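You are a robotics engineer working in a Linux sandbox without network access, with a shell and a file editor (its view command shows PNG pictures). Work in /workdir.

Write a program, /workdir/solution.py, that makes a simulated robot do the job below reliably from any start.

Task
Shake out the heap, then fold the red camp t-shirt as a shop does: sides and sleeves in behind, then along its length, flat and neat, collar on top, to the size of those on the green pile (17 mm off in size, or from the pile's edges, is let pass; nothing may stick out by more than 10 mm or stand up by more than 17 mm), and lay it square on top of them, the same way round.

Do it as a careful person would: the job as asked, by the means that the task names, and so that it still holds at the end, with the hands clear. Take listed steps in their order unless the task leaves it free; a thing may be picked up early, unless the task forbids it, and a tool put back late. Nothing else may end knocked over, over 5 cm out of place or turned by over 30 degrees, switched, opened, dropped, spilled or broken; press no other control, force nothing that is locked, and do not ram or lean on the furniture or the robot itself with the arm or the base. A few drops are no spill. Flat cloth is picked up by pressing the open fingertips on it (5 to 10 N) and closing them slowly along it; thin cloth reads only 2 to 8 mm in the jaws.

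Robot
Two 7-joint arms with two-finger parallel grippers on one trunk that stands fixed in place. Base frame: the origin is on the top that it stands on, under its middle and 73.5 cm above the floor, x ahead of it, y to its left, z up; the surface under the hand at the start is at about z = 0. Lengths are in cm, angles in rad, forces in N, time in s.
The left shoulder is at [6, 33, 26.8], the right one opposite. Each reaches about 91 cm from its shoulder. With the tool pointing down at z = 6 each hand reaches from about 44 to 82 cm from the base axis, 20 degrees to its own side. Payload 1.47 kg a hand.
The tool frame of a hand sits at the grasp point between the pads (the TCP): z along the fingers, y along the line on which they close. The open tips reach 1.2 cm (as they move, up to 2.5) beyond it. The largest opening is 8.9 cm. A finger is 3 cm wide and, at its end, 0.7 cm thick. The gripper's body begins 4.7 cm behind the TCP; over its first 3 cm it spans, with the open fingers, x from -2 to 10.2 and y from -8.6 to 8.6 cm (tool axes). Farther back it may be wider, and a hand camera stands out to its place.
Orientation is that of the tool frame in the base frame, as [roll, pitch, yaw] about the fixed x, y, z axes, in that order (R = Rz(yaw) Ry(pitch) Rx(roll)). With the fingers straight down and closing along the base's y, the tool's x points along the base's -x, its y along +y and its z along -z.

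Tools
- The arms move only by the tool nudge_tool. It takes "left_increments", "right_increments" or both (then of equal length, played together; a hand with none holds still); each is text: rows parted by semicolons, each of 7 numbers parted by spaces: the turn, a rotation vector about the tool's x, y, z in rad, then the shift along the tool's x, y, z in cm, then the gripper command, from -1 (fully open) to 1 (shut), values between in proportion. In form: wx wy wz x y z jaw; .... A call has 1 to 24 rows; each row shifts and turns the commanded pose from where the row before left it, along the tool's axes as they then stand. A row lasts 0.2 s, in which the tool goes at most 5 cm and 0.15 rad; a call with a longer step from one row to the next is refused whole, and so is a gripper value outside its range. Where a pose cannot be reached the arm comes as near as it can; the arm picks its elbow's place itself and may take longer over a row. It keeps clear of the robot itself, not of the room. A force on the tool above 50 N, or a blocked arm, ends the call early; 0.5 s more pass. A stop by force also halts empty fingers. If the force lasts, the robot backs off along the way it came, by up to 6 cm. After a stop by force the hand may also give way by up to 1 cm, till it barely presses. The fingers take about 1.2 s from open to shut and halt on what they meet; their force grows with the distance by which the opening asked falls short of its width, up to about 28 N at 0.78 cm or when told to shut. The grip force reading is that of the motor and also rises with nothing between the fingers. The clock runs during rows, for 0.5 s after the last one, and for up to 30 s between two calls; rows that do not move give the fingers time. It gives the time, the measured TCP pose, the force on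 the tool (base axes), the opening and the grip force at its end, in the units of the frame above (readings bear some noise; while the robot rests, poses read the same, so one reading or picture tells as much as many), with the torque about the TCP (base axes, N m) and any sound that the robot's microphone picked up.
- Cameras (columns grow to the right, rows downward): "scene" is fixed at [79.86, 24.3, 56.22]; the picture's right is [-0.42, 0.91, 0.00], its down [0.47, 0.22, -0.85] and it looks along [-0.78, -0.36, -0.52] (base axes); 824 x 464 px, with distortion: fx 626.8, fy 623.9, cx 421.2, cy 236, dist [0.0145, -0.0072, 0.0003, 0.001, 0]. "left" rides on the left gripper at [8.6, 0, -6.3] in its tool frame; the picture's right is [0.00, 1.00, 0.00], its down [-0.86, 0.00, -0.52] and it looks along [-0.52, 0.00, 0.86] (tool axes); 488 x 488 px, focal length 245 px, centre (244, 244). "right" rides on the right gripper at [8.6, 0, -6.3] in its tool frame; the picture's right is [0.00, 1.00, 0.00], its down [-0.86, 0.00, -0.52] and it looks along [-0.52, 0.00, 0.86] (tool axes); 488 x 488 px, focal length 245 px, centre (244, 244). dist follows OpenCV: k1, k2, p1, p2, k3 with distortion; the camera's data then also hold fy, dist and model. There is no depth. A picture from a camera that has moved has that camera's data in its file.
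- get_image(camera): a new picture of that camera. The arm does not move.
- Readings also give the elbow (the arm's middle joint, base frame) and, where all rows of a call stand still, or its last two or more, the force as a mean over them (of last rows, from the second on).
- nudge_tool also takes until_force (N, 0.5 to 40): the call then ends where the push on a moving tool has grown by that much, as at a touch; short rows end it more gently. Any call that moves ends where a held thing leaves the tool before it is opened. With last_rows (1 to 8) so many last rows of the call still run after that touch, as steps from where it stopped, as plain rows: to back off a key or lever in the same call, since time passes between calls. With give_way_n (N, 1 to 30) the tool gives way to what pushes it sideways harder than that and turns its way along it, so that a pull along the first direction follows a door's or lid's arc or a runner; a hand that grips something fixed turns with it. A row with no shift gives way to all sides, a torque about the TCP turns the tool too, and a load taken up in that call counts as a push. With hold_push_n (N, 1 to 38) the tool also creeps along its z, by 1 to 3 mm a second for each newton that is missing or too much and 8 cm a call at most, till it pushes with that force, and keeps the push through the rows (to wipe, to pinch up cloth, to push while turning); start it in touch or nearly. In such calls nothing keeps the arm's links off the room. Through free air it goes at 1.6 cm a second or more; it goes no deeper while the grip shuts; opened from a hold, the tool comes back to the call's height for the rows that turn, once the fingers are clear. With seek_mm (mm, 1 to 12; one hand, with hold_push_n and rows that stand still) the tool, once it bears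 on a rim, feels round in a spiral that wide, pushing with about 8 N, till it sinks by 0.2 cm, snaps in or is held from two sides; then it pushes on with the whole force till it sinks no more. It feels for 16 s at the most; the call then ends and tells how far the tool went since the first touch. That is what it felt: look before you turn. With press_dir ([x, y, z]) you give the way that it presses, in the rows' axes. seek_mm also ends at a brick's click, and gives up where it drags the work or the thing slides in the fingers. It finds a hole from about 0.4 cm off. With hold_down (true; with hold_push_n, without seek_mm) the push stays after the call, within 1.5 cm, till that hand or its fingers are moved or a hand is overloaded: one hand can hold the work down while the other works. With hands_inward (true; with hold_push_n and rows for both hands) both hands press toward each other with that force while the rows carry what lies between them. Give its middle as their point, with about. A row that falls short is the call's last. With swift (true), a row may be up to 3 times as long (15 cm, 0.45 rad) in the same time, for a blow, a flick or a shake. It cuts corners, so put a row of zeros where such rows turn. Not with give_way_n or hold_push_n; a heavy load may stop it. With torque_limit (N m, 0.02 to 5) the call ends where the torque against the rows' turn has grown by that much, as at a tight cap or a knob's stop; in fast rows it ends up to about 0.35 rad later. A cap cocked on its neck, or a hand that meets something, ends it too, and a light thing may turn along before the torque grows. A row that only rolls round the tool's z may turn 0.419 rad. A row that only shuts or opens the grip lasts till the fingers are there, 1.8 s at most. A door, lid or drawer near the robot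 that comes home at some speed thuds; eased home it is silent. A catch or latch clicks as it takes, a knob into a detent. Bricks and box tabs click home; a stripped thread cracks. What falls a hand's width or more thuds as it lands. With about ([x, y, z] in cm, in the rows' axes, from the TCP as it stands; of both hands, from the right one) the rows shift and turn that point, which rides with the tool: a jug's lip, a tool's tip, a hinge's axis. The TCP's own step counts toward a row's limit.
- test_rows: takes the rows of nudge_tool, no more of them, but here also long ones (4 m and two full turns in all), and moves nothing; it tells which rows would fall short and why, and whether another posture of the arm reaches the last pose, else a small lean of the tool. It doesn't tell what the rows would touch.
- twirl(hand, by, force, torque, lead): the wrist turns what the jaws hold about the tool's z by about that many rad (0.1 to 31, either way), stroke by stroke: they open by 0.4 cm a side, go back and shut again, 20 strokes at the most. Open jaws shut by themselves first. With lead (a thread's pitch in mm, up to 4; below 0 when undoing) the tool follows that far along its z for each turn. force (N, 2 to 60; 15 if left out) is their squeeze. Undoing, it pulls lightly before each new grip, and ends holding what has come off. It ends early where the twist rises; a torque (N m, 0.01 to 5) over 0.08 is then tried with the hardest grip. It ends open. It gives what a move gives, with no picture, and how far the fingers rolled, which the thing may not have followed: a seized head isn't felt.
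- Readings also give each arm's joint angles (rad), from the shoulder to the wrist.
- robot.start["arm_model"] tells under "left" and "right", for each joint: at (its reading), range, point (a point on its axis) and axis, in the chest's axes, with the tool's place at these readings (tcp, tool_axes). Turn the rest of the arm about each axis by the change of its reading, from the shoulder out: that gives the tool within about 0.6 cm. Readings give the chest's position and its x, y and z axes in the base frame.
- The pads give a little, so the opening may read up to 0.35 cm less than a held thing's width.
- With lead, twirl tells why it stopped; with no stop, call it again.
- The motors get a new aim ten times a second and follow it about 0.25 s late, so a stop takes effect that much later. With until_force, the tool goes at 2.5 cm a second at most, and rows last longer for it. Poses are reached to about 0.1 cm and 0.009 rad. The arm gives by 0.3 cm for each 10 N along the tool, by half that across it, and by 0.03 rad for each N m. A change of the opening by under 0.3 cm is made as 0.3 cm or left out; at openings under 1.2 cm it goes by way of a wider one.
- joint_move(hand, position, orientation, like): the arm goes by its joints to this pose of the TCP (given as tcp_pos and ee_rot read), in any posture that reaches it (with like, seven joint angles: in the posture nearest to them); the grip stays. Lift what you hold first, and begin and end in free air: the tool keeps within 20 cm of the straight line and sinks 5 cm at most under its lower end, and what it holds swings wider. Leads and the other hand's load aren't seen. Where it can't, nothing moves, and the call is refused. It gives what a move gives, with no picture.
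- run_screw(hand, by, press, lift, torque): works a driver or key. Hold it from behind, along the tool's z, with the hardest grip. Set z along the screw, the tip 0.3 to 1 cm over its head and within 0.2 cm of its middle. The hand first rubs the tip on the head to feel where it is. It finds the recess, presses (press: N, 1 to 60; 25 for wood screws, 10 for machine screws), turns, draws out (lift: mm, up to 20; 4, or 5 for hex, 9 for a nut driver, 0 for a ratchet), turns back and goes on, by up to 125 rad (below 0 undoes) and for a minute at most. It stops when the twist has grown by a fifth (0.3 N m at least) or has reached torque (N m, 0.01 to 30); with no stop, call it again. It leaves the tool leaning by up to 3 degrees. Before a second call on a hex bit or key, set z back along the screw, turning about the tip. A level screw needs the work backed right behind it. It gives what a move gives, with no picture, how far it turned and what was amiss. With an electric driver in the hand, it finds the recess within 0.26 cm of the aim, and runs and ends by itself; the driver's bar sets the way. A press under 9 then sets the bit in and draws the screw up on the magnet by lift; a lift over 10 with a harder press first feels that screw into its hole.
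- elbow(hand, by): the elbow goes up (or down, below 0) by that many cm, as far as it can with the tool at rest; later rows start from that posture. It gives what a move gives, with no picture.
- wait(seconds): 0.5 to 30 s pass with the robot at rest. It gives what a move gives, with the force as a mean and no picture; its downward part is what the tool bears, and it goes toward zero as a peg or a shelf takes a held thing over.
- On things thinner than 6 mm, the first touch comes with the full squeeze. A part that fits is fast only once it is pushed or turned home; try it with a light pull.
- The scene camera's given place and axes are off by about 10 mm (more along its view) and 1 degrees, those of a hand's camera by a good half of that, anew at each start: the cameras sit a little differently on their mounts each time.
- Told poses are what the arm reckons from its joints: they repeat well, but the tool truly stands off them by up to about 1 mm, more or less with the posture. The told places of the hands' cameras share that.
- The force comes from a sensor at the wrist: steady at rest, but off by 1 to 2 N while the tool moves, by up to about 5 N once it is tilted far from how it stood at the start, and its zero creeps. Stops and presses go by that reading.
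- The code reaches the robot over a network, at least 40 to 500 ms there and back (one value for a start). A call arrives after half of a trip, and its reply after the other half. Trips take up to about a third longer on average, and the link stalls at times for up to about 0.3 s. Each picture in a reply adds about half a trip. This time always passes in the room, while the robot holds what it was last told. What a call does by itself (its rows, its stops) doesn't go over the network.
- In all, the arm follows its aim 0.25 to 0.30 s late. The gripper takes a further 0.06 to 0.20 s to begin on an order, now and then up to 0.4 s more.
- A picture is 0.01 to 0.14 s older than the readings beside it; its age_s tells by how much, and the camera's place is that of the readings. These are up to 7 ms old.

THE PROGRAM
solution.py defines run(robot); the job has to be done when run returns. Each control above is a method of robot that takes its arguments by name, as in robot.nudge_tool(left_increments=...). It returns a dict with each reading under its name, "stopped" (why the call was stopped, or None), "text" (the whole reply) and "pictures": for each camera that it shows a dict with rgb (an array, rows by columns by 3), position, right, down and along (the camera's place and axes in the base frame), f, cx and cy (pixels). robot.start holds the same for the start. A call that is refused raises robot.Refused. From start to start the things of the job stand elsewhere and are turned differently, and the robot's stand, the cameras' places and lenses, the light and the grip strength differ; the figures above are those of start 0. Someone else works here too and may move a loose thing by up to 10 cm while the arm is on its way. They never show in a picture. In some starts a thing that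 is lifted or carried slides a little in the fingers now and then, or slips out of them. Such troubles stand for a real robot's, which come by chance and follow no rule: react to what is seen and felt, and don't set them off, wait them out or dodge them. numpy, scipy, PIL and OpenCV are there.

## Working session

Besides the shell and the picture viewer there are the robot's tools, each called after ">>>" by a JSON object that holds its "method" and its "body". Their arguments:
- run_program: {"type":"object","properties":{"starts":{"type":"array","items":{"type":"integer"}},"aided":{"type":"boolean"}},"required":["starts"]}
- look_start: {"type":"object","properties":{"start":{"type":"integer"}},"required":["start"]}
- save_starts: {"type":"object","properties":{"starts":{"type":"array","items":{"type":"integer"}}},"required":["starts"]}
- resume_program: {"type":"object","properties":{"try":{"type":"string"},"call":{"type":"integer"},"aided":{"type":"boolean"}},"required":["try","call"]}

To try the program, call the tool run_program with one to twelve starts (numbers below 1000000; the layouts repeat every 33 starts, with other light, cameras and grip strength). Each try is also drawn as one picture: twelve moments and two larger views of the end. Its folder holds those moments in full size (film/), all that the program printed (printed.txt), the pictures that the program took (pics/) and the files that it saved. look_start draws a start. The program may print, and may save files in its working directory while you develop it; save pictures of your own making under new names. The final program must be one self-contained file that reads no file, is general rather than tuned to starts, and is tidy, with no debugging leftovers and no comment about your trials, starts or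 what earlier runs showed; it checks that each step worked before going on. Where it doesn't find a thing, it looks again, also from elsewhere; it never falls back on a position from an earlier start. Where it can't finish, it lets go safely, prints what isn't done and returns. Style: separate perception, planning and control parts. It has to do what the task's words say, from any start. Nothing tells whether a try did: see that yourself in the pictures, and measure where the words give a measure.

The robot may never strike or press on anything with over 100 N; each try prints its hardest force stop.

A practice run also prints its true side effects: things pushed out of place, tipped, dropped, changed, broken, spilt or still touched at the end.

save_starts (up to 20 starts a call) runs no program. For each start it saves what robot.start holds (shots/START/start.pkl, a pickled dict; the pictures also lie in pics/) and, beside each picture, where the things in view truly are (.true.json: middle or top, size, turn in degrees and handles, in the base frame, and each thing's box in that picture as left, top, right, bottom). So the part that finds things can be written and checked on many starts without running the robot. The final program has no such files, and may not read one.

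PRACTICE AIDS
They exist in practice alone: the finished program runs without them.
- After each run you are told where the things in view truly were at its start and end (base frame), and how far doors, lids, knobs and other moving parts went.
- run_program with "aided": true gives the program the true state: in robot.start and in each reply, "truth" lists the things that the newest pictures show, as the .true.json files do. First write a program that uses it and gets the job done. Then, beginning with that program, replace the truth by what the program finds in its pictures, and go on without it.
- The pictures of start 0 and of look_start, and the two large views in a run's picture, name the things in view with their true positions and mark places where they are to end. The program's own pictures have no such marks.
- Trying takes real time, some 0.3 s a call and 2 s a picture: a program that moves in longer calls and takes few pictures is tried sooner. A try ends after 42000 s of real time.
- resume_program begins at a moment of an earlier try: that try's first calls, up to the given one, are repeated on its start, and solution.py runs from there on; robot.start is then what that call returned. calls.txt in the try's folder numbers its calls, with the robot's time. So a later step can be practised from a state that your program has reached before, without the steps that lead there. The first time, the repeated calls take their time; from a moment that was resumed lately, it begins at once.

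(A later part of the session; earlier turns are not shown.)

```bash
cd /workdir && cat src/a_head.py src/b_maps.py
```

```text
"""Shake out the red t-shirt, fold it as a shop does and lay it on the green pile.

Lengths are in cm and angles in rad, in the robot's base frame. The file has four parts:
perception (pictures to maps and poses), planning (where to grip and which way to go),
control (hand motions) and the job, which ties them together and checks every step.
"""
import math
from contextlib import suppress
from dataclasses import dataclass, replace
from itertools import product
from typing import Callable

import cv2
import numpy as np
from scipy import ndimage
from scipy.optimize import least_squares
from scipy.spatial.transform import Rotation

LEFT, RIGHT = HANDS = ("left", "right")
SIDE = {LEFT: 1, RIGHT: -1}
SHOULDER = {LEFT: np.array([6.0, 33.0]), RIGHT: np.array([6.0, -33.0])}
rad = math.radians


class Setback(Exception):
    """A step did not go as planned."""


class Lost(Exception):
    """Something that the job needs cannot be found."""


class Miss(Setback):
    """The fingers shut on nothing."""


def unit(v):
    return np.asarray(v, float) / (np.linalg.norm(v) + 1e-9)


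def perp(v):
    return np.array([-v[1], v[0]])


def heading(v):
    return math.atan2(v[1], v[0])


def direction(angle):
    return np.array([math.cos(angle), math.sin(angle)])


def near_angle(angle, reference, period):
    return angle + period * round((reference - angle) / period)


def dense(polygon, step=1.0):
    """Evenly spaced points round a polygon."""
    ends = zip(polygon, np.roll(polygon, -1, axis=0))
    return np.vstack([np.linspace(a, b, math.ceil(np.linalg.norm(b - a) / step), endpoint=False) for a, b in ends])


def mirrored(half):
    """The closed, symmetric polygon of which one half is given."""
    half = np.array(half, float)
    return np.vstack([half, half[::-1] * [-1, 1]])


def other(hand):
    return LEFT if hand == RIGHT else RIGHT


# ---------------------------------------------------------------- perception: maps

CELL = 0.2
ORIGIN = np.array([-6.0, -76.0])
MAP_SHAPE = (450, 760)
GRID = ORIGIN + CELL * np.moveaxis(np.indices(MAP_SHAPE), 0, -1)
CLEAR_ROWS = 282  # below this row a hand camera sees its own fingers
RED, GREEN, PALE = 0.5, -0.18, 0.33  # limits of View.tint and View.pallor


def to_cell(xy):
    """Column and row of a place on the map."""
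    return ((np.asarray(xy) - ORIGIN) / CELL)[..., ::-1]


def to_place(cell):
    return np.asarray(cell, float)[..., ::-1] * CELL + ORIGIN


def sample(image, xy, outside=0.0):
    cell = to_cell(xy)
    return ndimage.map_coordinates(image, [cell[..., 1], cell[..., 0]], output=float, order=1, cval=outside)


def blur(image, cm):
    return cv2.GaussianBlur(image.astype(np.float32), (0, 0), cm / CELL)


def disc(cm):
    size = 2 * round(cm / CELL) + 1
    return cv2.getStructuringElement(cv2.MORPH_ELLIPSE, (size, size))


def grow(mask, cm):
    return cv2.dilate(mask.astype(np.uint8), disc(cm)) > 0


def shrink(mask, cm):
    return cv2.erode(mask.astype(np.uint8), disc(cm)) > 0


def largest_patch(mask):
    count, labels, stats, _ = cv2.connectedComponentsWithStats(mask.astype(np.uint8))
    return labels == 1 + np.argmax(stats[1:, cv2.CC_STAT_AREA]) if count > 1 else mask


def hull(mask):
    filled = np.zeros(mask.shape, np.uint8)
    if mask.any():
        cv2.fillConvexPoly(filled, cv2.convexHull(cv2.findNonZero(mask.astype(np.uint8))), 1)
    return filled > 0


def area(mask):
    return float(np.count_nonzero(mask)) * CELL ** 2


def clearance(mask):
    """Distance to the mask's outline: positive inside, negative outside."""
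    inside = cv2.distanceTransform(mask.astype(np.uint8), cv2.DIST_L2, 5)
    outside = cv2.distanceTransform((~mask).astype(np.uint8), cv2.DIST_L2, 5)
    return np.clip(CELL * np.where(mask, inside - 0.5, 0.5 - outside), -100, 100)


def distance_map(xy):
    return np.linalg.norm(GRID - xy, axis=-1)


def outline(mask):
    contours, _ = cv2.findContours(mask.astype(np.uint8), cv2.RETR_EXTERNAL, cv2.CHAIN_APPROX_NONE)
    return to_place(max(contours, key=len)[:, 0])


class View:
    """A hand camera's picture; mount is the camera's turn and shift from its told place."""

    def __init__(self, hand, picture, mount):
        self.hand, self.picture, self.rgb = hand, picture, np.asarray(picture["rgb"])
        told = np.array([picture["right"], picture["down"], picture["along"]], float).T
        self.axes = told @ Rotation.from_rotvec(mount[:3]).as_matrix()
        self.eye = np.array(picture["position"], float) + told @ mount[3:]
        self.centre = np.array([picture["cx"], picture["cy"]]) - 0.5
        self.focal = picture["f"]

    def pixel(self, xy, z):
        local = (xy - self.eye[:2]) @ self.axes[:2] + (z - self.eye[2]) * self.axes[2]
        return self.centre + self.focal * local[..., :2] / np.maximum(local[..., 2:], 1e-3)

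    def place(self, pixel, z):
        ray = (pixel - self.centre) / self.focal @ self.axes[:, :2].T + self.axes[:, 2]
        return self.eye[:2] + ray[..., :2] * (z - self.eye[2]) / ray[..., 2:]

    def from_above(self, image, z):
        """The image as a map of the plane at height z, and where that plane is in sight."""
        pixel = self.pixel(GRID, z).astype(np.float32)
        seen = (pixel > 1).all(-1) & (pixel < [image.shape[1] - 2, CLEAR_ROWS]).all(-1)
        pixel = np.clip(pixel, -5, 5000)
        return cv2.remap(image, pixel, None, cv2.INTER_LINEAR, borderMode=cv2.BORDER_REPLICATE), seen

    def log_colour(self):
        return np.log(cv2.GaussianBlur(self.rgb.astype(np.float32), (0, 0), 0.6) + 6)

    def tint(self):
        """Positive on red and negative on green; wood, greys and shadows lie near zero."""
        colour = self.log_colour()
        tint = colour[..., 0] + colour[..., 2] - 2 * colour[..., 1]
        return tint - np.median(tint[:CLEAR_ROWS])

    def pallor(self):
        """Positive on white print, near or below zero on wood and on red cloth."""
        colour = self.log_colour()
        pallor = colour[..., 2] - colour[..., 0]
        return pallor - np.median(pallor[:CLEAR_ROWS])

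    def grain(self):
        """The fine texture of the table's plane with even contrast, and where it is seen."""
        grey, seen = self.from_above(self.log_colour()[..., :2].mean(-1), 0.0)
        tint, _ = self.from_above(self.tint(), 0.0)
        fine = blur(grey, 0.2) - blur(grey, 1.0)
        cloth = grow(shrink((tint > RED) | (tint < GREEN), 1.0), 2.0)
        return fine / np.sqrt(blur(fine ** 2, 2.0) + 2e-5), seen & ~cloth


def grain_matches(first, second, reach):
    """Places at which two grain maps show the same wood: both places and a weight matrix."""
    (a, seen_a), (b, seen_b) = first, second
    half, search = 20, round(reach / CELL)
    room = half + search
    usable = ndimage.minimum_filter(seen_a & seen_b, 2 * half + 1)
    usable[:room] = usable[-room:] = usable[:, :room] = usable[:, -room:] = False
    for row, col in np.argwhere(usable[::half, ::half]) * half:
        score = cv2.matchTemplate(b[row - room:row + room + 1, col - room:col + room + 1],
                                  a[row - half:row + half + 1, col - half:col + half + 1], cv2.TM_CCOEFF_NORMED)
        i, j = np.unravel_index(np.argmax(score), score.shape)
        if score[i, j] < 0.7 or not (0 < i < 2 * search and 0 < j < 2 * search):
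            continue
        s = score[i - 1:i + 2, j - 1:j + 2]
        mixed = (s[0, 2] + s[2, 0] - s[0, 0] - s[2, 2]) / 4
        sharpness = np.array([[2 * s[1, 1] - s[0, 1] - s[2, 1], mixed], [mixed, 2 * s[1, 1] - s[1, 0] - s[1, 2]]])
        values, vectors = np.linalg.eigh(sharpness)
        if values[0] > 1e-3:
            peak = np.linalg.solve(sharpness, [(s[2, 1] - s[0, 1]) / 2, (s[1, 2] - s[1, 0]) / 2])
            place = GRID[row, col]
            yield place, place + CELL * (np.array([i, j]) - search + np.clip(peak, -1, 1)), \
                vectors * np.sqrt(np.minimum(values / 0.1, 1)) @ vectors.T


def calibrate(pictures):
    """The mounts of both hand cameras that make the table's grain agree in all (hand, picture)."""
    spread = np.tile([0.012] * 3 + [0.6] * 3, 2)
    guess = np.zeros(12)

    def mounts_of(x):
        return dict(zip(HANDS, (x * spread).reshape(2, 6)))

    def views_of(x):
        return [View(hand, picture, mounts_of(x)[hand]) for hand, picture in pictures]

    for reach in (3.0, 1.0):
        views = views_of(guess)
        grains = [view.grain() for view in views]
        links = []
        for i in range(len(views)):
            for j in range(i):
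                found = list(grain_matches(grains[i], grains[j], reach))
                if found:
                    a, b, weight = (np.array(column) for column in zip(*found))
                    links.append((i, j, views[i].pixel(a, 0.0), views[j].pixel(b, 0.0), weight))

        def misfit(x):
            now = views_of(x)
            gaps = [np.einsum("nij,nj->ni", weight, now[i].place(a, 0.0) - now[j].place(b, 0.0)).ravel()
                    for i, j, a, b, weight in links]
            return np.concatenate(gaps + [0.1 * x])

        for tolerance in (0.1 * reach, 0.04):
            guess = least_squares(misfit, guess, loss="cauchy", f_scale=tolerance).x
    return mounts_of(guess)


def find_table(views):
    """Mask of the table top: the rectangle within which views from different places agree."""
    grains = [view.grain() for view in views]
    total, count = np.zeros(MAP_SHAPE), np.zeros(MAP_SHAPE)
    for i, (a, seen_a) in enumerate(grains):
        for b, seen_b in grains[:i]:
            both = seen_a & seen_b
            total += both * blur(a * b, 1.0) / np.sqrt(blur(a * a, 1.0) * blur(b * b, 1.0) + 1e-3)
            count += both
    agreement = total / np.maximum(count, 1)
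    vote = np.where(count > 0, np.clip(agreement - 0.42, -0.3, 0.3), -0.01)
    for view in views:
        tint, seen = view.from_above(view.tint(), 3.0)
        for cloth in (tint > RED, tint < GREEN):
            vote[grow(largest_patch(shrink(cloth & seen, 1.0)), 4.0) & (vote < 0)] = 0.0
    mean = sum(grain * seen for grain, seen in grains) / np.maximum(sum(seen for _, seen in grains), 1)
    slope_x, slope_y = np.gradient(mean)
    turn = np.angle((((slope_x + 1j * slope_y) ** 2)[agreement > 0.6]).sum()) / 2
    axes = np.array([direction(turn), perp(direction(turn))])
    steps = np.arange(-100, 100, 0.5)
    votes = sample(vote, np.stack(np.meshgrid(steps, steps, indexing="ij"), -1) @ axes)
    spans = [slice(0, len(steps)), slice(0, len(steps))]
    spans[1] = best_span(np.maximum(votes, -0.02).sum(0))
    for _ in range(3):
        spans[0] = best_span(votes[:, spans[1]].sum(1))
        spans[1] = best_span(votes[spans[0]].sum(0))
    along = GRID @ axes.T
    low, high = np.array([[steps[s.start], steps[s.stop - 1]] for s in spans]).T
    return ((along > low + 0.7) & (along < high - 0.7)).all(-1)


def best_span(values):
    """The slice of values with the greatest sum."""
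    sums = np.concatenate([[0], np.cumsum(values)])
    stop = int(np.argmax(sums - np.minimum.accumulate(sums)))
    return slice(int(np.argmin(sums[:stop + 1])), max(stop, 1))
```

```bash
cd /workdir && cat src/c_things.py src/d0_pose.py src/d1_sites.py
```

```text
# ---------------------------------------------------------------- perception: pile and shirt

PILE_TOP = 5.1

# The outline of the flat shirt: across from its middle, and along from the hem.
HALF_WIDTH, LENGTH = 15.6, 42.0
SLEEVE_TIP = np.array([24.8, 32.0])
OUTLINE = dense(mirrored([[HALF_WIDTH, 0.0], [HALF_WIDTH, 26.0], [19.2, 24.4], SLEEVE_TIP, [13.4, 38.1],
                          [5.3, 41.1], [4.5, LENGTH], [1.8, 41.1]]))


@dataclass
class Frame:
    """A place on the map with a direction; across counts to the left of ahead."""
    centre: np.ndarray
    ahead: np.ndarray

    def outward(self, hand):
        return SIDE[hand] * perp(self.ahead)

    def at(self, across, along):
        return self.centre + across * perp(self.ahead) + along * self.ahead

    def local(self, xy):
        return (xy - self.centre) @ np.array([perp(self.ahead), self.ahead]).T


@dataclass
class Box(Frame):
    width: float
    length: float

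    def mask(self):
        return (np.abs(self.local(GRID)) < np.array([self.width, self.length]) / 2).all(-1)

    def corners(self):
        return np.array([self.at(a * self.width / 2, b * self.length / 2) for a, b in product((1, -1), repeat=2)])

    def size_error(self, model):
        return max(abs(self.width - model.width), abs(self.length - model.length))


@dataclass
class Cloth:
    """A shirt on the map: all of it, its white print, and whether the picture holds all of it."""
    mask: np.ndarray
    printed: np.ndarray
    whole: bool

    def middle(self):
        return GRID[self.mask].mean(0)

    def shows_front(self):
        return area(self.printed) > 9.0

    def edge(self, point, outward, band=1.2):
        """The outermost place of the cloth on the line through a point."""
        offsets = GRID[self.mask] - point
        offsets = offsets[np.abs(offsets @ perp(outward)) < band]
        if not len(offsets):
            raise Setback("the shirt is not where it should be")
        return point + outward * (np.percentile(offsets @ outward, 99) + 0.2)

    def corner(self, merit):
        """The outline's point that is best in merit and sharpness, and the way into the cloth."""
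        points, kernel = outline(self.mask), disc(3.5).astype(np.float32)
        bluntness = sample(cv2.filter2D(self.mask.astype(np.float32), -1, kernel / kernel.sum()), points)
        tip = points[np.argmax(merit(points) - 20 * bluntness)]
        return tip, unit(GRID[self.mask & (distance_map(tip) < 4)].mean(0) - tip)

    def box(self, ahead, play):
        """The tightest box round the cloth that points within play of the given way."""
        points = GRID[self.mask][::3]

        def box_for(turn, trim):
            axes = np.array([perp(direction(turn)), direction(turn)])
            low, high = np.percentile(points @ axes.T, [trim, 100 - trim], axis=0)
            return Box((low + high) / 2 @ axes, axes[1], *(high - low) * 100 / (100 - 2 * trim))

        turns = heading(ahead) + np.arange(-play, play + 1e-6, rad(0.5))
        sizes = [box.width * box.length for box in (box_for(turn, 2.0) for turn in turns)]
        return box_for(turns[np.argmin(ndimage.gaussian_filter1d(sizes, 3))], 0.4)

    def straight_edges(self, box):
        """A folded shirt's right side, left side and fold in its box, each as places (along it, outward)."""
        across, along = box.local(outline(self.mask)).T
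        sides, end = np.abs(along) < box.length / 2 - 3, np.abs(across) < box.width / 2 - 2.5
        edges = [(sides & (across < 0), -along, -across), (sides & (across > 0), along, across),
                 (end & (along > 0), -across, along)]
        if any(part.sum() < 10 for part, _, _ in edges):
            raise Setback("the folded shirt has no straight edges")
        return [(run[part], out[part]) for part, run, out in edges]

    def folded_box(self):
        """The box of a folded shirt; ahead runs from the collar to the fold, where the print lies."""
        box = self.box(GRID[self.printed].mean(0) - self.middle(), rad(30))
        skew = np.mean([np.polyfit(run, out, 1)[0] for run, out in self.straight_edges(box)])
        return self.box(direction(heading(box.ahead) + skew), 0.0)

    def jut(self, box):
        """How far anything sticks out beyond a folded shirt's straight edges."""
        return max(np.percentile(out, 99) - np.median(out) for _, out in self.straight_edges(box))


def emblems(pale, dyed):
    """The broad pale patches that the dyed cloth surrounds for the most part."""
    patches = grow(shrink(pale, 0.6), 1.0)
    count, labels = cv2.connectedComponents(patches.astype(np.uint8))
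    rims = np.where(ndimage.binary_fill_holes(pale & patches) | patches, 0, ndimage.maximum_filter(labels, 7))
    shares = np.bincount(rims.ravel(), dyed.ravel(), count) / np.maximum(np.bincount(rims.ravel(), minlength=count), 1)
    return patches & (shares > 0.5)[labels]


def find_cloth(view, z, colour, within):
    """The largest patch of red or green cloth, taken to lie at height z; None where there is none."""
    tint, seen = view.from_above(view.tint(), z)
    pallor, _ = view.from_above(view.pallor(), z)
    dyed = (tint > RED if colour == "red" else tint < GREEN) & seen & within
    dyed &= largest_patch(grow(shrink(dyed, 0.4), 1.0))
    pale = (pallor > PALE) & seen & ~dyed
    mask = ndimage.binary_fill_holes(dyed | (grow(pale, 0.4) & grow(emblems(pale, dyed), 4.0) & hull(dyed)))
    mask = largest_patch(shrink(grow(mask, 0.4), 0.4))
    if area(mask) < 60:
        return None
    return Cloth(mask, pale & shrink(mask, 0.6), not (grow(mask, 0.6) & ~seen).any())


def find_hem(cloth, outward):
    """The hem's middle and the way into the body, where the cloth ends in a hem on the given side."""
    a, b = (cloth.corner(lambda points: points @ (outward + side * perp(outward)))[0] for side in (1, -1))
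    inward, width = perp(unit(b - a)), np.linalg.norm(b - a)
    hem = Frame((a + b) / 2, -np.sign(inward @ outward) * inward)
    across, along = hem.local(outline(cloth.mask)).T
    rim = along[(np.abs(across) < width / 2 - 4) & (along < 12)]
    cuts = [across[np.abs(along - depth) < 0.3] for depth in (4, 11, 18)]
    if not (24 < width < 35 and len(rim) and all(len(cut) for cut in cuts)):
        return None
    tube = all(26 < np.ptp(cut) < 34 and abs(cut.max() + cut.min()) < 10 for cut in cuts)
    return hem if tube and np.ptp(rim) < 2.0 else None


@dataclass
class Spread:
    """The spread shirt: the middle of its hem, and the steps for 1 cm across and along it."""
    hem: np.ndarray
    axes: np.ndarray

    def at(self, across, along):
        return self.hem + np.array([across, along]) @ self.axes

    def frame(self):
        return Frame(self.hem, unit(self.axes[1]))


def fit_spread(cloth, hem, table, sides=HANDS):
    """Lays the flat shirt's outline on the cloth; also gives the share of the body's outline that fits."""
    depth = clearance(cloth.mask)

    def spread_of(x):
        along = direction(x[2])
        return Spread(x[:2], np.array([(1 + x[3]) * perp(along) + x[5] * along, (1 + x[4]) * along]))

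    def misfit(x):
        spread = spread_of(x)
        return np.concatenate([sample(depth, spread.hem + points @ spread.axes, -20.0), 12 * x[3:]])

    guess = np.array([*hem.centre, heading(hem.ahead), 0, 0, 0])
    unfolded = np.any([SIDE[side] * OUTLINE[:, 0] > -7 for side in sides], axis=0)
    points = OUTLINE[unfolded & (sample(table, hem.centre + OUTLINE @ spread_of(guess).axes) > 0.5)]
    for tolerance in (2.0, 0.7, 0.3):
        guess = least_squares(misfit, guess, loss="cauchy", f_scale=tolerance, x_scale=[1, 1] + [0.05] * 4).x
    body = (points[:, 1] < 22) | (np.abs(points[:, 0]) < 9)
    return spread_of(guess), float(np.mean(np.abs(misfit(guess)[:-3][body]) < 1.0))


def sleeve_tip(cloth, spread, side):
    frame = spread.frame()
    way = frame.outward(side) + 0.3 * frame.ahead
    return cloth.corner(lambda points: 1.5 * points @ way - 50 * (frame.local(points)[:, 1] < 22))[0]


def sleeve_cover(cloth, spread):
    """How much of its place the less spread sleeve covers, between 0 and 1."""
    corners = np.array([[HALF_WIDTH, 26.5], [19.0, 25.2], SLEEVE_TIP - [0.6, 0.2], [HALF_WIDTH, 36.2]])
    inside = np.vstack([dense(corners.mean(0) + (corners - corners.mean(0)) * share, 0.5) for share in (1.0, 0.8, 0.6)])
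    return min(sample(cloth.mask, spread.hem + inside * [side, 1] @ spread.axes).mean() for side in (1, -1))


def find_strip(cloth, ahead):
    """The box of the shirt with its sides folded in, on the line through the middles of its two ends."""
    box = cloth.box(ahead, rad(20))
    hem, shoulders = (sum(cloth.edge(box.at(0, along), box.outward(hand), 2.5) for hand in HANDS) / 2
                      for along in (4 - box.length / 2, box.length / 2 - 8))
    axis = unit(shoulders - hem)
    box = cloth.box(axis, 0.0)
    return replace(box, centre=hem + axis * ((box.centre - hem) @ axis))


def side_error(cloth, frame, side, half_width):
    """How far a folded side's edge strays from its line."""
    line = [frame.at(SIDE[side] * half_width, along) for along in np.arange(2.0, 35.0, 2.0)]
    return max(abs((cloth.edge(point, frame.outward(side)) - point) @ frame.outward(side)) for point in line)


# ---------------------------------------------------------------- planning: hand poses

FINGER = 2.5  # the nearly shut fingertips reach this far beyond the TCP
CLEAR_HEIGHT = 16.0  # free hands travel at least this high
NO_LEAN = np.zeros(2)


def leaning(lean):
    return Rotation.from_rotvec([lean[1], -lean[0], 0]).as_matrix()


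@dataclass
class Pose:
    """A hand's fingertips, its turn about the vertical, the way its fingers lean, and its opening.

    The camera stands out opposite to the yaw's direction, and the fingers close across it.
    """
    tip: np.ndarray
    yaw: float
    lean: np.ndarray
    gap: float

    @property
    def xy(self):
        return self.tip[:2]

    def axes(self):
        return leaning(self.lean) @ Rotation.from_rotvec([0, 0, self.yaw]).as_matrix() @ np.diag([-1.0, 1.0, -1.0])

    def tcp(self):
        return self.tip - FINGER * self.axes()[:, 2]

    def blend(self, to, share):
        return Pose(*(a + (b - a) * share for a, b in zip(vars(self).values(), vars(to).values())))

    def rows_to(self, to, step, turn):
        swing = abs(to.yaw - self.yaw) + np.linalg.norm(to.lean - self.lean)
        way = np.linalg.norm(to.tip - self.tip) + FINGER * np.linalg.norm(to.lean - self.lean)
        return math.ceil(max(way / step, swing / turn) - 1e-6)

    def shifted(self, xy=(0.0, 0.0), z=0.0, **changes):
        return replace(self, tip=self.tip + [*xy, z], **changes)


def easy_yaw(hand, xy):
    """The yaw in the middle of the wrist's range; the camera then faces away from the shoulder."""
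    return heading(np.asarray(xy[:2]) - SHOULDER[hand]) + SIDE[hand] * math.pi


def wrist_turn(hand, pose):
    return SIDE[hand] * (pose.yaw - easy_yaw(hand, pose.xy))


def posture(hand, pose):
    """Joint angles near which the arm holds a pose with its elbow up."""
    return [-SIDE[hand] * heading(pose.xy - SHOULDER[hand]), -0.3, 0.0, 2.1, 0.0, 1.3, float(wrist_turn(hand, pose))]


def camera_yaw(hand, xy, camera):
    """The yaw with which the camera stands out the given way."""
    return near_angle(heading(-camera), easy_yaw(hand, xy), 2 * math.pi)


def reach_lean(hand, tip, wanted):
    """The lean nearest to the wanted one that keeps the wrist within the arm's reach."""
    away = np.asarray(tip[:2]) - SHOULDER[hand]
    out, radius = unit(away), np.linalg.norm(away)
    for extra in sorted(range(-70, 76), key=abs):
        lean = wanted + out * rad(extra)
        tilt, bend = np.linalg.norm(lean), lean @ out
        wrist = radius * out - unit(lean) * 27.2 * math.sin(tilt) - out * 7.6 * math.cos(bend)
        height = tip[2] + 27.2 * math.cos(tilt) - 7.6 * math.sin(bend) - 26.8
        if wrist @ out > 6.0 and 12.5 < math.hypot(np.linalg.norm(wrist), height) < 62.5:
            return lean
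    return out * rad(60 if radius > 40 else -30)


def pose_at(hand, xy, z, yaw, gap=0.0, lean=NO_LEAN):
    tip = np.array([xy[0], xy[1], z], float)
    return Pose(tip, yaw, reach_lean(hand, tip, lean), gap)


def moved(hand, pose, xy=(0.0, 0.0), z=0.0, gap=None):
    """A shifted pose that stays within reach."""
    return pose_at(hand, pose.xy + xy, pose.tip[2] + z, pose.yaw, pose.gap if gap is None else gap, pose.lean)


def view_pose(eye, yaw):
    """The pose in which a hand's camera is at eye and looks down with the fingers out of the way."""
    pose = Pose(np.zeros(3), yaw, -direction(yaw) * rad(13.5), 4.0)
    return replace(pose, tip=np.asarray(eye, float) - pose.axes() @ [8.6, 0.0, -6.3 - FINGER])


def parked(hand):
    xy = np.array([27.0, SIDE[hand] * 47.0])
    return pose_at(hand, xy, 28, easy_yaw(hand, xy), 4.0)


LOOKOUTS = [(36, -28), (36, 28), (56, 0), (24, 0), (36, -52), (36, 52)]
SURVEY = [{hand: view_pose((x, SIDE[hand] * y, z), SIDE[hand] * rad(yaw)) for hand in HANDS}
          for x, y, z, yaw in [(30, 30, 56, 100), (42, 20, 58, 180), (29, 34, 60, 180), (41, 22, 46, 260)]]


# ---------------------------------------------------------------- planning: where to work


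class Room:
    """The free part of the table, as maps of the distance to its edges and to what stands on it."""

    def __init__(self, table, pile):
        self.table, self.pile = table, pile
        self.to_edge = clearance(table)
        self.to_pile = -clearance(replace(pile, width=21.0, length=26.0).mask())
        self.to_shoulder = {hand: distance_map(SHOULDER[hand]) for hand in HANDS}
        self.to_robot = np.minimum(np.minimum(*self.to_shoulder.values()) - 6.0, distance_map([0, 0]) - 4.5)

    def can_pinch(self, points, hand):
        radius = sample(self.to_shoulder[hand], points)
        return ((sample(self.to_edge, points) > 0) & (sample(self.to_pile, points) > 1.5)
                & (sample(self.to_robot, points) > 7) & (radius < 80))

    def spares_pile(self, move):
        """Whether the fingers of a move's pinches stay off the pile's sides."""
        return all(pinch.floor or sample(self.to_pile, pinch.footprint()).min() > 0.5 for pinch in move.pinches.values())

    def first_grip(self, cloth, site):
        """The leftmost tip that the right hand can pinch, else the cloth's middle; and the height under it."""
        corner = cloth.corner(lambda points: 0.5 * site.local(points)[:, 0] - 100 * ~self.can_pinch(points, RIGHT))
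        if self.can_pinch(corner[0][None], RIGHT)[0]:
            return corner, 0.0
        middle = GRID.reshape(-1, 2)[np.argmax(np.minimum(clearance(cloth.mask), self.to_edge))]
        return (middle, np.zeros(2)), PILE_TOP * float(sample(self.to_pile, middle[None])[0] < 3)

    def reach_needs(self, hand, points, weight=1.0):
        radius = self.to_shoulder[hand]
        return [(radius, 14.5, 2 * weight, points), (radius, 20.0, 0.1 * weight, points),
                (-radius, -80.0, weight, points), (-radius, -70.0, 0.03 * weight, points)]

    def airing_site(self):
        """Where the shirt is trailed and draped while it is opened out; its centre lies between the hands."""
        drape = np.vstack([dense(mirrored([[26, -1], [18, 31]]), 4.0), [[0, 15]]])
        needs = [(self.to_edge, 2.0, 0.5, [[25, 0], [-25, 0], [17, 33], [-17, 33]]), (self.to_edge, 2.0, 0.2, [[24, 15], [-26, 15]]),
                 (self.to_edge, 7.0, 0.02, drape), (self.to_pile, 1.0, 0.5, drape), (self.to_pile, 6.0, 0.02, drape),
                 (self.to_pile, 3.0, 0.3, [[24, 15], [17, 32]]), (self.to_robot, 2.0, 1.0, drape)]
        for hand in HANDS:
            needs += self.reach_needs(hand, [[SIDE[hand] * 22, -2], [SIDE[hand] * 14, 32]])
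        return best_site(needs + self.reach_needs(RIGHT, [[24, 0], [24, 15]], 0.5))

    def folding_site(self):
        """Where the shirt is laid flat and folded; its centre is where the hands hold the hem."""
        shirt = OUTLINE[::3] - [0, 2]
        body, top = np.vstack([shirt[shirt[:, 1] < 31], [[0, 14], [0, 26]]]), shirt[shirt[:, 1] >= 31]
        tips, corners = [[26, 29], [-26, 29]], [[HALF_WIDTH, 1], [-HALF_WIDTH, 1]]
        needs = [(self.to_edge, 1.0, 3.0, tips), (self.to_edge, 4.0, 0.1, tips), (self.to_edge, 2.0, 0.04, top),
                 (self.to_pile, 1.5, 2.0, np.vstack([body, tips])), (self.to_pile, 5.0, 0.1, np.vstack([body, tips])),
                 (self.to_pile, 4.5, 3.0, corners), (self.to_pile, 1.0, 0.2, top),
                 (self.to_robot, 3.0, 2.0, body), (self.to_robot, 14.0, 0.02, body)]
        for hand in HANDS:
            grips = np.array([[14, -1], [5, 0], [-5, 1], [-15, 1], [23, 29], [-6, 29], [7, 38]]) * [SIDE[hand], 1]
            needs += self.reach_needs(hand, grips)
        return best_site(needs)


def best_site(needs):
    """The frame that best meets the needs: (map, least value, weight, points in the frame)."""
    centres = np.stack(np.meshgrid(np.arange(8.0, 36), np.arange(-40.0, 25), indexing="ij"), -1).reshape(-1, 2)
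    best = (math.inf, None)
    for turn in rad(4) * np.arange(-10, 11):
        axes = np.array([perp(direction(turn)), direction(turn)])
        cost = 15 * turn ** 2 + 0.003 * np.abs(centres - [21, -4]).sum(1)
        for field, least, weight, points in needs:
            cell = to_cell(centres[:, None] + np.asarray(points) @ axes).round().astype(int)
            value = field[cell[..., 1].clip(0, MAP_SHAPE[0] - 1), cell[..., 0].clip(0, MAP_SHAPE[1] - 1)]
            cost += weight * np.maximum(least - value, 0).max(1) ** 2
        if cost.min() < best[0]:
            best = (cost.min(), Frame(centres[np.argmin(cost)], axes[1]))
    return best[1]
```

```bash
cd /workdir && cat src/d2_moves.py
```

```text
# ---------------------------------------------------------------- planning: grips and paths

CORNER_HANG, HEM_HANG = 32.0, 40.0  # how far the shirt hangs down from two far corners, and from its hem
PACKET_HANG, SCOOP = 16.0, rad(22)  # the packet is gripped this far from its fold, with the fingers leaning in
UNHOOK = [(0.7, 0.3), (1.5, 0.8), (4.5, 0.8), (5.0, 5.0)]  # how the fingers come out from under the packet


@dataclass
class Pinch:
    """Where the open fingers press on the cloth, and how far the hand travels while they shut."""
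    xy: np.ndarray
    travel: np.ndarray
    yaw: float
    gap: float
    lean: np.ndarray
    hover: float
    floor: float = 0.0

    def above(self, hand, z):
        return pose_at(hand, self.xy, self.floor + z, self.yaw, self.gap, self.lean)

    def footprint(self):
        return Box(self.xy, direction(self.yaw), self.gap + 1.4, 3.0).corners()

    def shut(self, hand):
        return self.above(hand, 0.3).shifted(self.travel[:2], gap=0.0)


def edge_pinch(edge, inward, yaw, inset, hover=0.6, scoop=0.0):
    """The inner finger holds the cloth down while the outer one sweeps its edge up against it."""
    gap = inset + 1.5
    travel = np.array([*inward * (gap / 2 - 0.15), -0.3 * gap * math.sin(scoop)])
    return Pinch(edge + inward * (inset - gap / 2), travel, yaw, gap, inward * scoop, hover)


def corner_pinch(hand, corner, yaw, depth, floor=0.0):
    """Both fingers gather the cloth behind a corner; a leaning hand closes where they stand level."""
    tip, inward = corner
    xy = tip + inward * (2.0 + depth)
    if np.linalg.norm(reach_lean(hand, [*xy, floor], NO_LEAN)) > rad(4):
        yaw = near_angle(easy_yaw(hand, xy), yaw, math.pi)
    return Pinch(xy, np.zeros(3), yaw, 4.0, NO_LEAN, 1.2, floor)


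@dataclass
class Move:
    """Pinches, and the legs that follow from the poses in which the hands then are."""
    pinches: dict
    path: Callable

    def overhead(self):
        return {hand: pinch.above(hand, CLEAR_HEIGHT) for hand, pinch in self.pinches.items()}

    def hover(self, z=0.0):
        return {hand: pinch.above(hand, pinch.hover + z) for hand, pinch in self.pinches.items()}

    def preview(self):
        held = {hand: pinch.shut(hand) for hand, pinch in self.pinches.items()}
        return [self.hover(), held] + self.path(held)

    def suits_wrists(self):
        return all(abs(wrist_turn(hand, pose)) < 3.0 for leg in self.preview() for hand, pose in leg.items())


def arc(held, ends, rise, steps=10):
    """Legs over half an ellipse from the held poses to the end poses, as a fold needs them."""
    def pose(hand, share):
        start, end = held[hand], ends[hand]
        plain = start.blend(end, share)
        xy = start.xy + (end.xy - start.xy) * (1 - math.cos(math.pi * share)) / 2
        z = plain.tip[2] + rise * np.linalg.norm(end.xy - start.xy) / 2 * math.sin(math.pi * share)
        return pose_at(hand, xy, z, plain.yaw, 0.0, plain.lean)

    return [{hand: pose(hand, (i + 1) / steps) for hand in held} for i in range(steps)]


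def line_yaws(places, site):
    """Yaws that close across the line between two places and keep the wrists in range on to the site."""
    line = heading(places[LEFT] - places[RIGHT])
    turn = near_angle(heading(perp(site.ahead)) - line, 0.0, 2 * math.pi)
    return {hand: near_angle(line, (easy_yaw(hand, xy) + easy_yaw(hand, site.at(SIDE[hand] * 16, 6)) - turn) / 2, math.pi)
            for hand, xy in places.items()}


def line_poses(site, held, width, along, z):
    """Both hands on a line across the site, turned along with the cloth that they hold."""
    across = heading(perp(site.ahead))
    turn = near_angle(across - heading(held[LEFT].xy - held[RIGHT].xy), 0.0, 2 * math.pi)
    poses = {}
    for hand in HANDS:
        yaw, easy = near_angle(across, held[hand].yaw + turn, math.pi), easy_yaw(hand, site.at(SIDE[hand] * 18, 12))
        poses[hand] = pose_at(hand, site.at(SIDE[hand] * width / 2, along), z,
                              yaw if abs(yaw - easy) < 2.3 else near_angle(yaw, easy, math.pi))
    return poses


def hoist(site, hang):
    """The path that lifts what two hands hold until it hangs free over the site."""
    def path(held):
        width = np.linalg.norm(held[LEFT].xy - held[RIGHT].xy)
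        return [{hand: moved(hand, pose, z=7) for hand, pose in held.items()},
                line_poses(site, held, width, 22, hang + 9)]

    return path


def lay_legs(site, held, width, hang):
    """Legs that lay the hanging cloth down toward the robot and draw it a little, to smooth it."""
    return [line_poses(site, held, width - less, along, z)
            for less, along, z in [(0.8, hang + 4, hang + 3), (0.8, hang, hang - 2), (0.8, 4, 3), (1.8, 0, 0.8)]]


def sweep_off(way):
    """How opening fingers leave an edge that they have laid down: how far out and how far up."""
    return [(-0.6, 0.0), (way, 0.0), (way + 1, 3.0)]


def retreats(hand, pose, way, steps):
    """Ways for an opening hand to leave the cloth by the given steps; the later ones need less room."""
    for share in (1.0, 0.6, 0.3, 0.0):
        yield [{hand: moved(hand, pose, share * out * way, up, gap=2.0)} for out, up in steps]


def corner_lifts(corners, site, hang, depth):
    """Ways to take two corners and hang the shirt from them."""
    corners = dict(zip(HANDS, sorted(corners, key=lambda corner: -site.local(corner[0])[0])))
    yaws = line_yaws({hand: tip for hand, (tip, _) in corners.items()}, site)
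    for turn in (0.0, 0.8, -0.8):
        yield Move({hand: corner_pinch(hand, corners[hand], yaws[hand] + turn * SIDE[hand], depth) for hand in HANDS},
                   hoist(site, hang))


def hem_lifts(cloth, hem, site, depth):
    """Ways to take the hem beside its corners and hang the shirt from it."""
    edges = {}
    for hand in HANDS:
        out = perp(hem.ahead) * SIDE[hand] * np.sign(hem.ahead @ site.ahead)
        edges[hand] = cloth.edge(cloth.edge(hem.at(0, 2), out) - 1.8 * out, -hem.ahead)
    yaws = line_yaws(edges, site)
    for flipped in ((), (RIGHT,), (LEFT,)):
        turned = {hand: yaw - (hand in flipped) * math.copysign(math.pi, yaw - easy_yaw(hand, edges[hand]))
                  for hand, yaw in yaws.items()}
        yield Move({hand: edge_pinch(edges[hand], hem.ahead, turned[hand], 3.0 + depth) for hand in HANDS},
                   hoist(site, HEM_HANG))


def bundle_lays(corner, site, depth, floor):
    """Ways for the right hand to take a corner, to lift it clear and to trail the shirt across the site."""
    easy = (easy_yaw(RIGHT, corner[0]) + easy_yaw(RIGHT, site.at(0, 14))) / 2
    for turn in (0.0, 0.8, -0.8):
        def path(held):
            yaw = near_angle(heading(perp(site.ahead)), (held[RIGHT].yaw + 2 * easy) / 3, math.pi)
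            return [{RIGHT: moved(RIGHT, held[RIGHT], z=14)}, {RIGHT: pose_at(RIGHT, site.at(8, 15), 56, yaw)}]

        yaw = near_angle(heading(corner[1]) + turn, easy, math.pi)
        yield Move({RIGHT: corner_pinch(RIGHT, corner, yaw, depth, floor)}, path)


def trail_legs(site, yaw):
    return [{RIGHT: pose_at(RIGHT, site.at(across, 16), z, yaw)} for across, z in [(30, 52), (-20, 5), (-28, 2)]]


def put_down_legs(hand, pose, site):
    """Legs that bring whatever one hand still holds back onto the table."""
    yaw = easy_yaw(hand, site.at(0, 15))
    return [{hand: moved(hand, pose, z=max(0.0, 30 - pose.tip[2]))}] + [
        {hand: pose_at(hand, site.at(SIDE[hand] * across, 15), z, yaw)} for across, z in [(-8, 54), (14, 3)]]


def tip_lifts(corner, holding, site, depth):
    """Ways for the left hand to take the far tip of what the right one holds, and to hang the shirt from both."""
    yaw = line_yaws({LEFT: corner[0], RIGHT: holding.xy}, site)[LEFT]
    for turn in (0.0, 0.8, -0.8):
        yield Move({LEFT: corner_pinch(LEFT, corner, yaw + turn, depth)},
                   lambda held: hoist(site, CORNER_HANG)({**held, RIGHT: holding}))


def sleeve_pulls(cloth, spread, depth):
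    """Ways to draw both sleeves out to where they belong."""
    frame = spread.frame()

    def path(held):
        goals = {hand: spread.at(SIDE[hand] * 22.6, 30.6) for hand in HANDS}
        return [{hand: pose_at(hand, pose.xy + share * (goals[hand] - pose.xy), z, pose.yaw) for hand, pose in held.items()}
                for share, z in [(0.35, 2.2), (1.0, 0.9)]]

    for camera in (frame.ahead, -frame.ahead):
        pinches = {}
        for hand in HANDS:
            out = frame.outward(hand)
            edge = cloth.edge(sleeve_tip(cloth, spread, hand) - 1.5 * frame.ahead, out, 0.8)
            inset = np.clip(abs(frame.local(edge)[0]) - HALF_WIDTH, 1.7, 2.2)
            pinches[hand] = edge_pinch(edge, -out, camera_yaw(hand, edge, camera), inset + depth)
        yield Move(pinches, path)


def side_folds(cloth, spread, side, half_width, depth):
    """Ways to fold one side and its sleeve over the back, the best one first."""
    frame = spread.frame()
    out, line = frame.outward(side), frame.at(SIDE[side] * half_width, 0)
    hem = cloth.edge(spread.at(SIDE[side] * HALF_WIDTH, 3.0), out)
    sleeve = cloth.edge(spread.at(SIDE[side] * SLEEVE_TIP[0], SLEEVE_TIP[1] - 0.7), out, 0.8)
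    for tilt in (1.0, 0.5, 0.0):
        for at_sleeve in (side, other(side)):
            # edge, inset, and at the end: height, slack and lean
            parts = {other(at_sleeve): (hem, 1.8, 1.6, -0.5, rad(30) * tilt),
                     at_sleeve: (sleeve, 2.2, 1.9, -0.8, rad(15) * tilt)}

            def path(held, parts=parts):
                ends = {hand: Pose(np.array([*(held[hand].xy + out * (2 * (line - held[hand].xy) @ out + slack)), z]),
                                   held[hand].yaw, out * lean, 0.0)
                        for hand, (_, _, z, slack, lean) in parts.items()}
                return arc(held, ends, 0.7)

            yield Move({hand: edge_pinch(edge, -out, camera_yaw(hand, edge, frame.ahead), inset + depth)
                        for hand, (edge, inset, *_) in parts.items()}, path)


def end_pinches(cloth, strip, end, inset):
    """Ways to pinch the two corners of the strip's collar end (1) or hem end (-1)."""
    way = end * strip.ahead
    for cameras in ((LEFT, RIGHT), (RIGHT, RIGHT), (LEFT, LEFT)):
        pinches = {}
        for hand, camera in zip(HANDS, cameras):
            out = strip.outward(hand)
            edge = cloth.edge(cloth.edge(strip.at(0, end * (strip.length / 2 - 5)), out) - 1.8 * out, way, 0.5)
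            pinches[hand] = edge_pinch(edge, -way, camera_yaw(hand, edge, strip.outward(camera)), inset, hover=1.2)
        yield pinches


def strip_draws(cloth, strip, way, depth):
    """Ways to draw the strip in by its hem, so that its shoulders come onto the table."""
    hem = strip.at(0, -strip.length / 2)
    for pinches, aside in product(end_pinches(cloth, strip, -1, 2.6 + depth), (0.0, 0.5, 1.0)):
        shift = -way * strip.ahead - [0, np.clip(hem[1], -way, way) * aside]
        yield Move(pinches, lambda held, shift=shift: [{hand: moved(hand, pose, shift, 0.5) for hand, pose in held.items()}])


def length_folds(cloth, strip, length, depth):
    """Ways to fold the collar end over the hem so that the packet has the given length."""
    ahead, hem = strip.ahead, strip.at(0, -strip.length / 2)
    overshoot = 2 * length - strip.length + 3.6
    least = next(draw for draw in range(40) if (hem + draw * ahead)[0] > 22)
    for pinches, draw, tilt in product(end_pinches(cloth, strip, 1, 3.0 + depth), least + np.array([0, 4, 8]), (20, 10)):
        def path(held, draw=draw, tilt=tilt):
            held = {hand: moved(hand, pose, ahead * draw, 1.0 if draw else 0.0) for hand, pose in held.items()}
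            ends = {}
            for hand, pose in held.items():
                across, along = strip.local(pose.xy - ahead * draw)
                end = strip.at(across, draw - along - overshoot)
                ends[hand] = Pose(np.array([*end, 1.6]), pose.yaw, ahead * rad(tilt), 0.0)
            return [held] + arc(held, ends, 0.85, 14)

        yield Move(pinches, path)


def carry_poses(frame, packet, held, along, z, pitch, roll):
    """The hands as they gripped the packet, were it at frame and shifted along it; their wrists stay apart."""
    turn = near_angle(heading(frame.ahead) - heading(packet.ahead), 0.0, 2 * math.pi)
    lean, poses = frame.ahead * pitch + perp(frame.ahead) * roll, {}
    for hand in (LEFT, RIGHT):
        wanted = lean - frame.outward(hand) * SCOOP
        xy = frame.at(*(packet.local(held[hand].xy) + [0, along]))
        poses[hand] = pose_at(hand, xy, z, held[hand].yaw + turn, 0.0, wanted)
        lean = lean + poses[hand].lean - wanted
    return poses


def packet_lifts(cloth, packet, depth):
    """Ways to scoop up the packet by its sides, near the collar, and to let it hang."""
    def path(held):
        return [carry_poses(packet, packet, held, along, z, 0, 0) for along, z in
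                [(5, 8), (PACKET_HANG - 3, PACKET_HANG - 1), (PACKET_HANG - 3, PACKET_HANG + 10)]]

    for pitch in (0, -8, 8):
        pinches = {}
        for hand in HANDS:
            out = packet.outward(hand)
            edge = cloth.edge(packet.at(0, packet.length / 2 - PACKET_HANG), out)
            pinch = edge_pinch(edge, -out, camera_yaw(hand, edge, packet.ahead), 3.1 + depth, 1.5, SCOOP)
            pinches[hand] = replace(pinch, lean=pinch.lean + packet.ahead * rad(pitch))
        yield Move(pinches, path)


def stackings(packet, held, pile):
    """Paths that lay the hanging packet on the pile, from its fold on; held is where it was gripped."""
    for pitch in (0, -15, 15, -30):
        for roll in (0, -15, 15):
            yield [carry_poses(pile, packet, held, along, PILE_TOP + z, rad(pitch), rad(roll)) for along, z in
                   [(PACKET_HANG - 0.5, PACKET_HANG + 4), (PACKET_HANG - 0.5, PACKET_HANG + 1), (1.3, 5.4), (-0.7, 1.3)]]


def pats(pile):
    """The hand that pats the stacked shirt flat, and its poses level with the pile's top, from the chest outward."""
    hand = min(HANDS, key=lambda hand: abs(np.linalg.norm(pile.centre - SHOULDER[hand]) - 45))
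    easy = easy_yaw(hand, pile.centre)
    places = [pile.at(across * way, along) for along, way in [(-2.0, 1), (-7.3, -1), (3.5, 1), (9.0, -1)]
              for across in (-6.3, 0.0, 6.3)]
    upright = all(not reach_lean(hand, [*xy, PILE_TOP], NO_LEAN).any() for xy in places)
    yaw = near_angle(heading(pile.ahead), easy, math.pi) if upright else easy
    return hand, [pose_at(hand, xy, PILE_TOP, yaw, 3.0) for xy in places]
```

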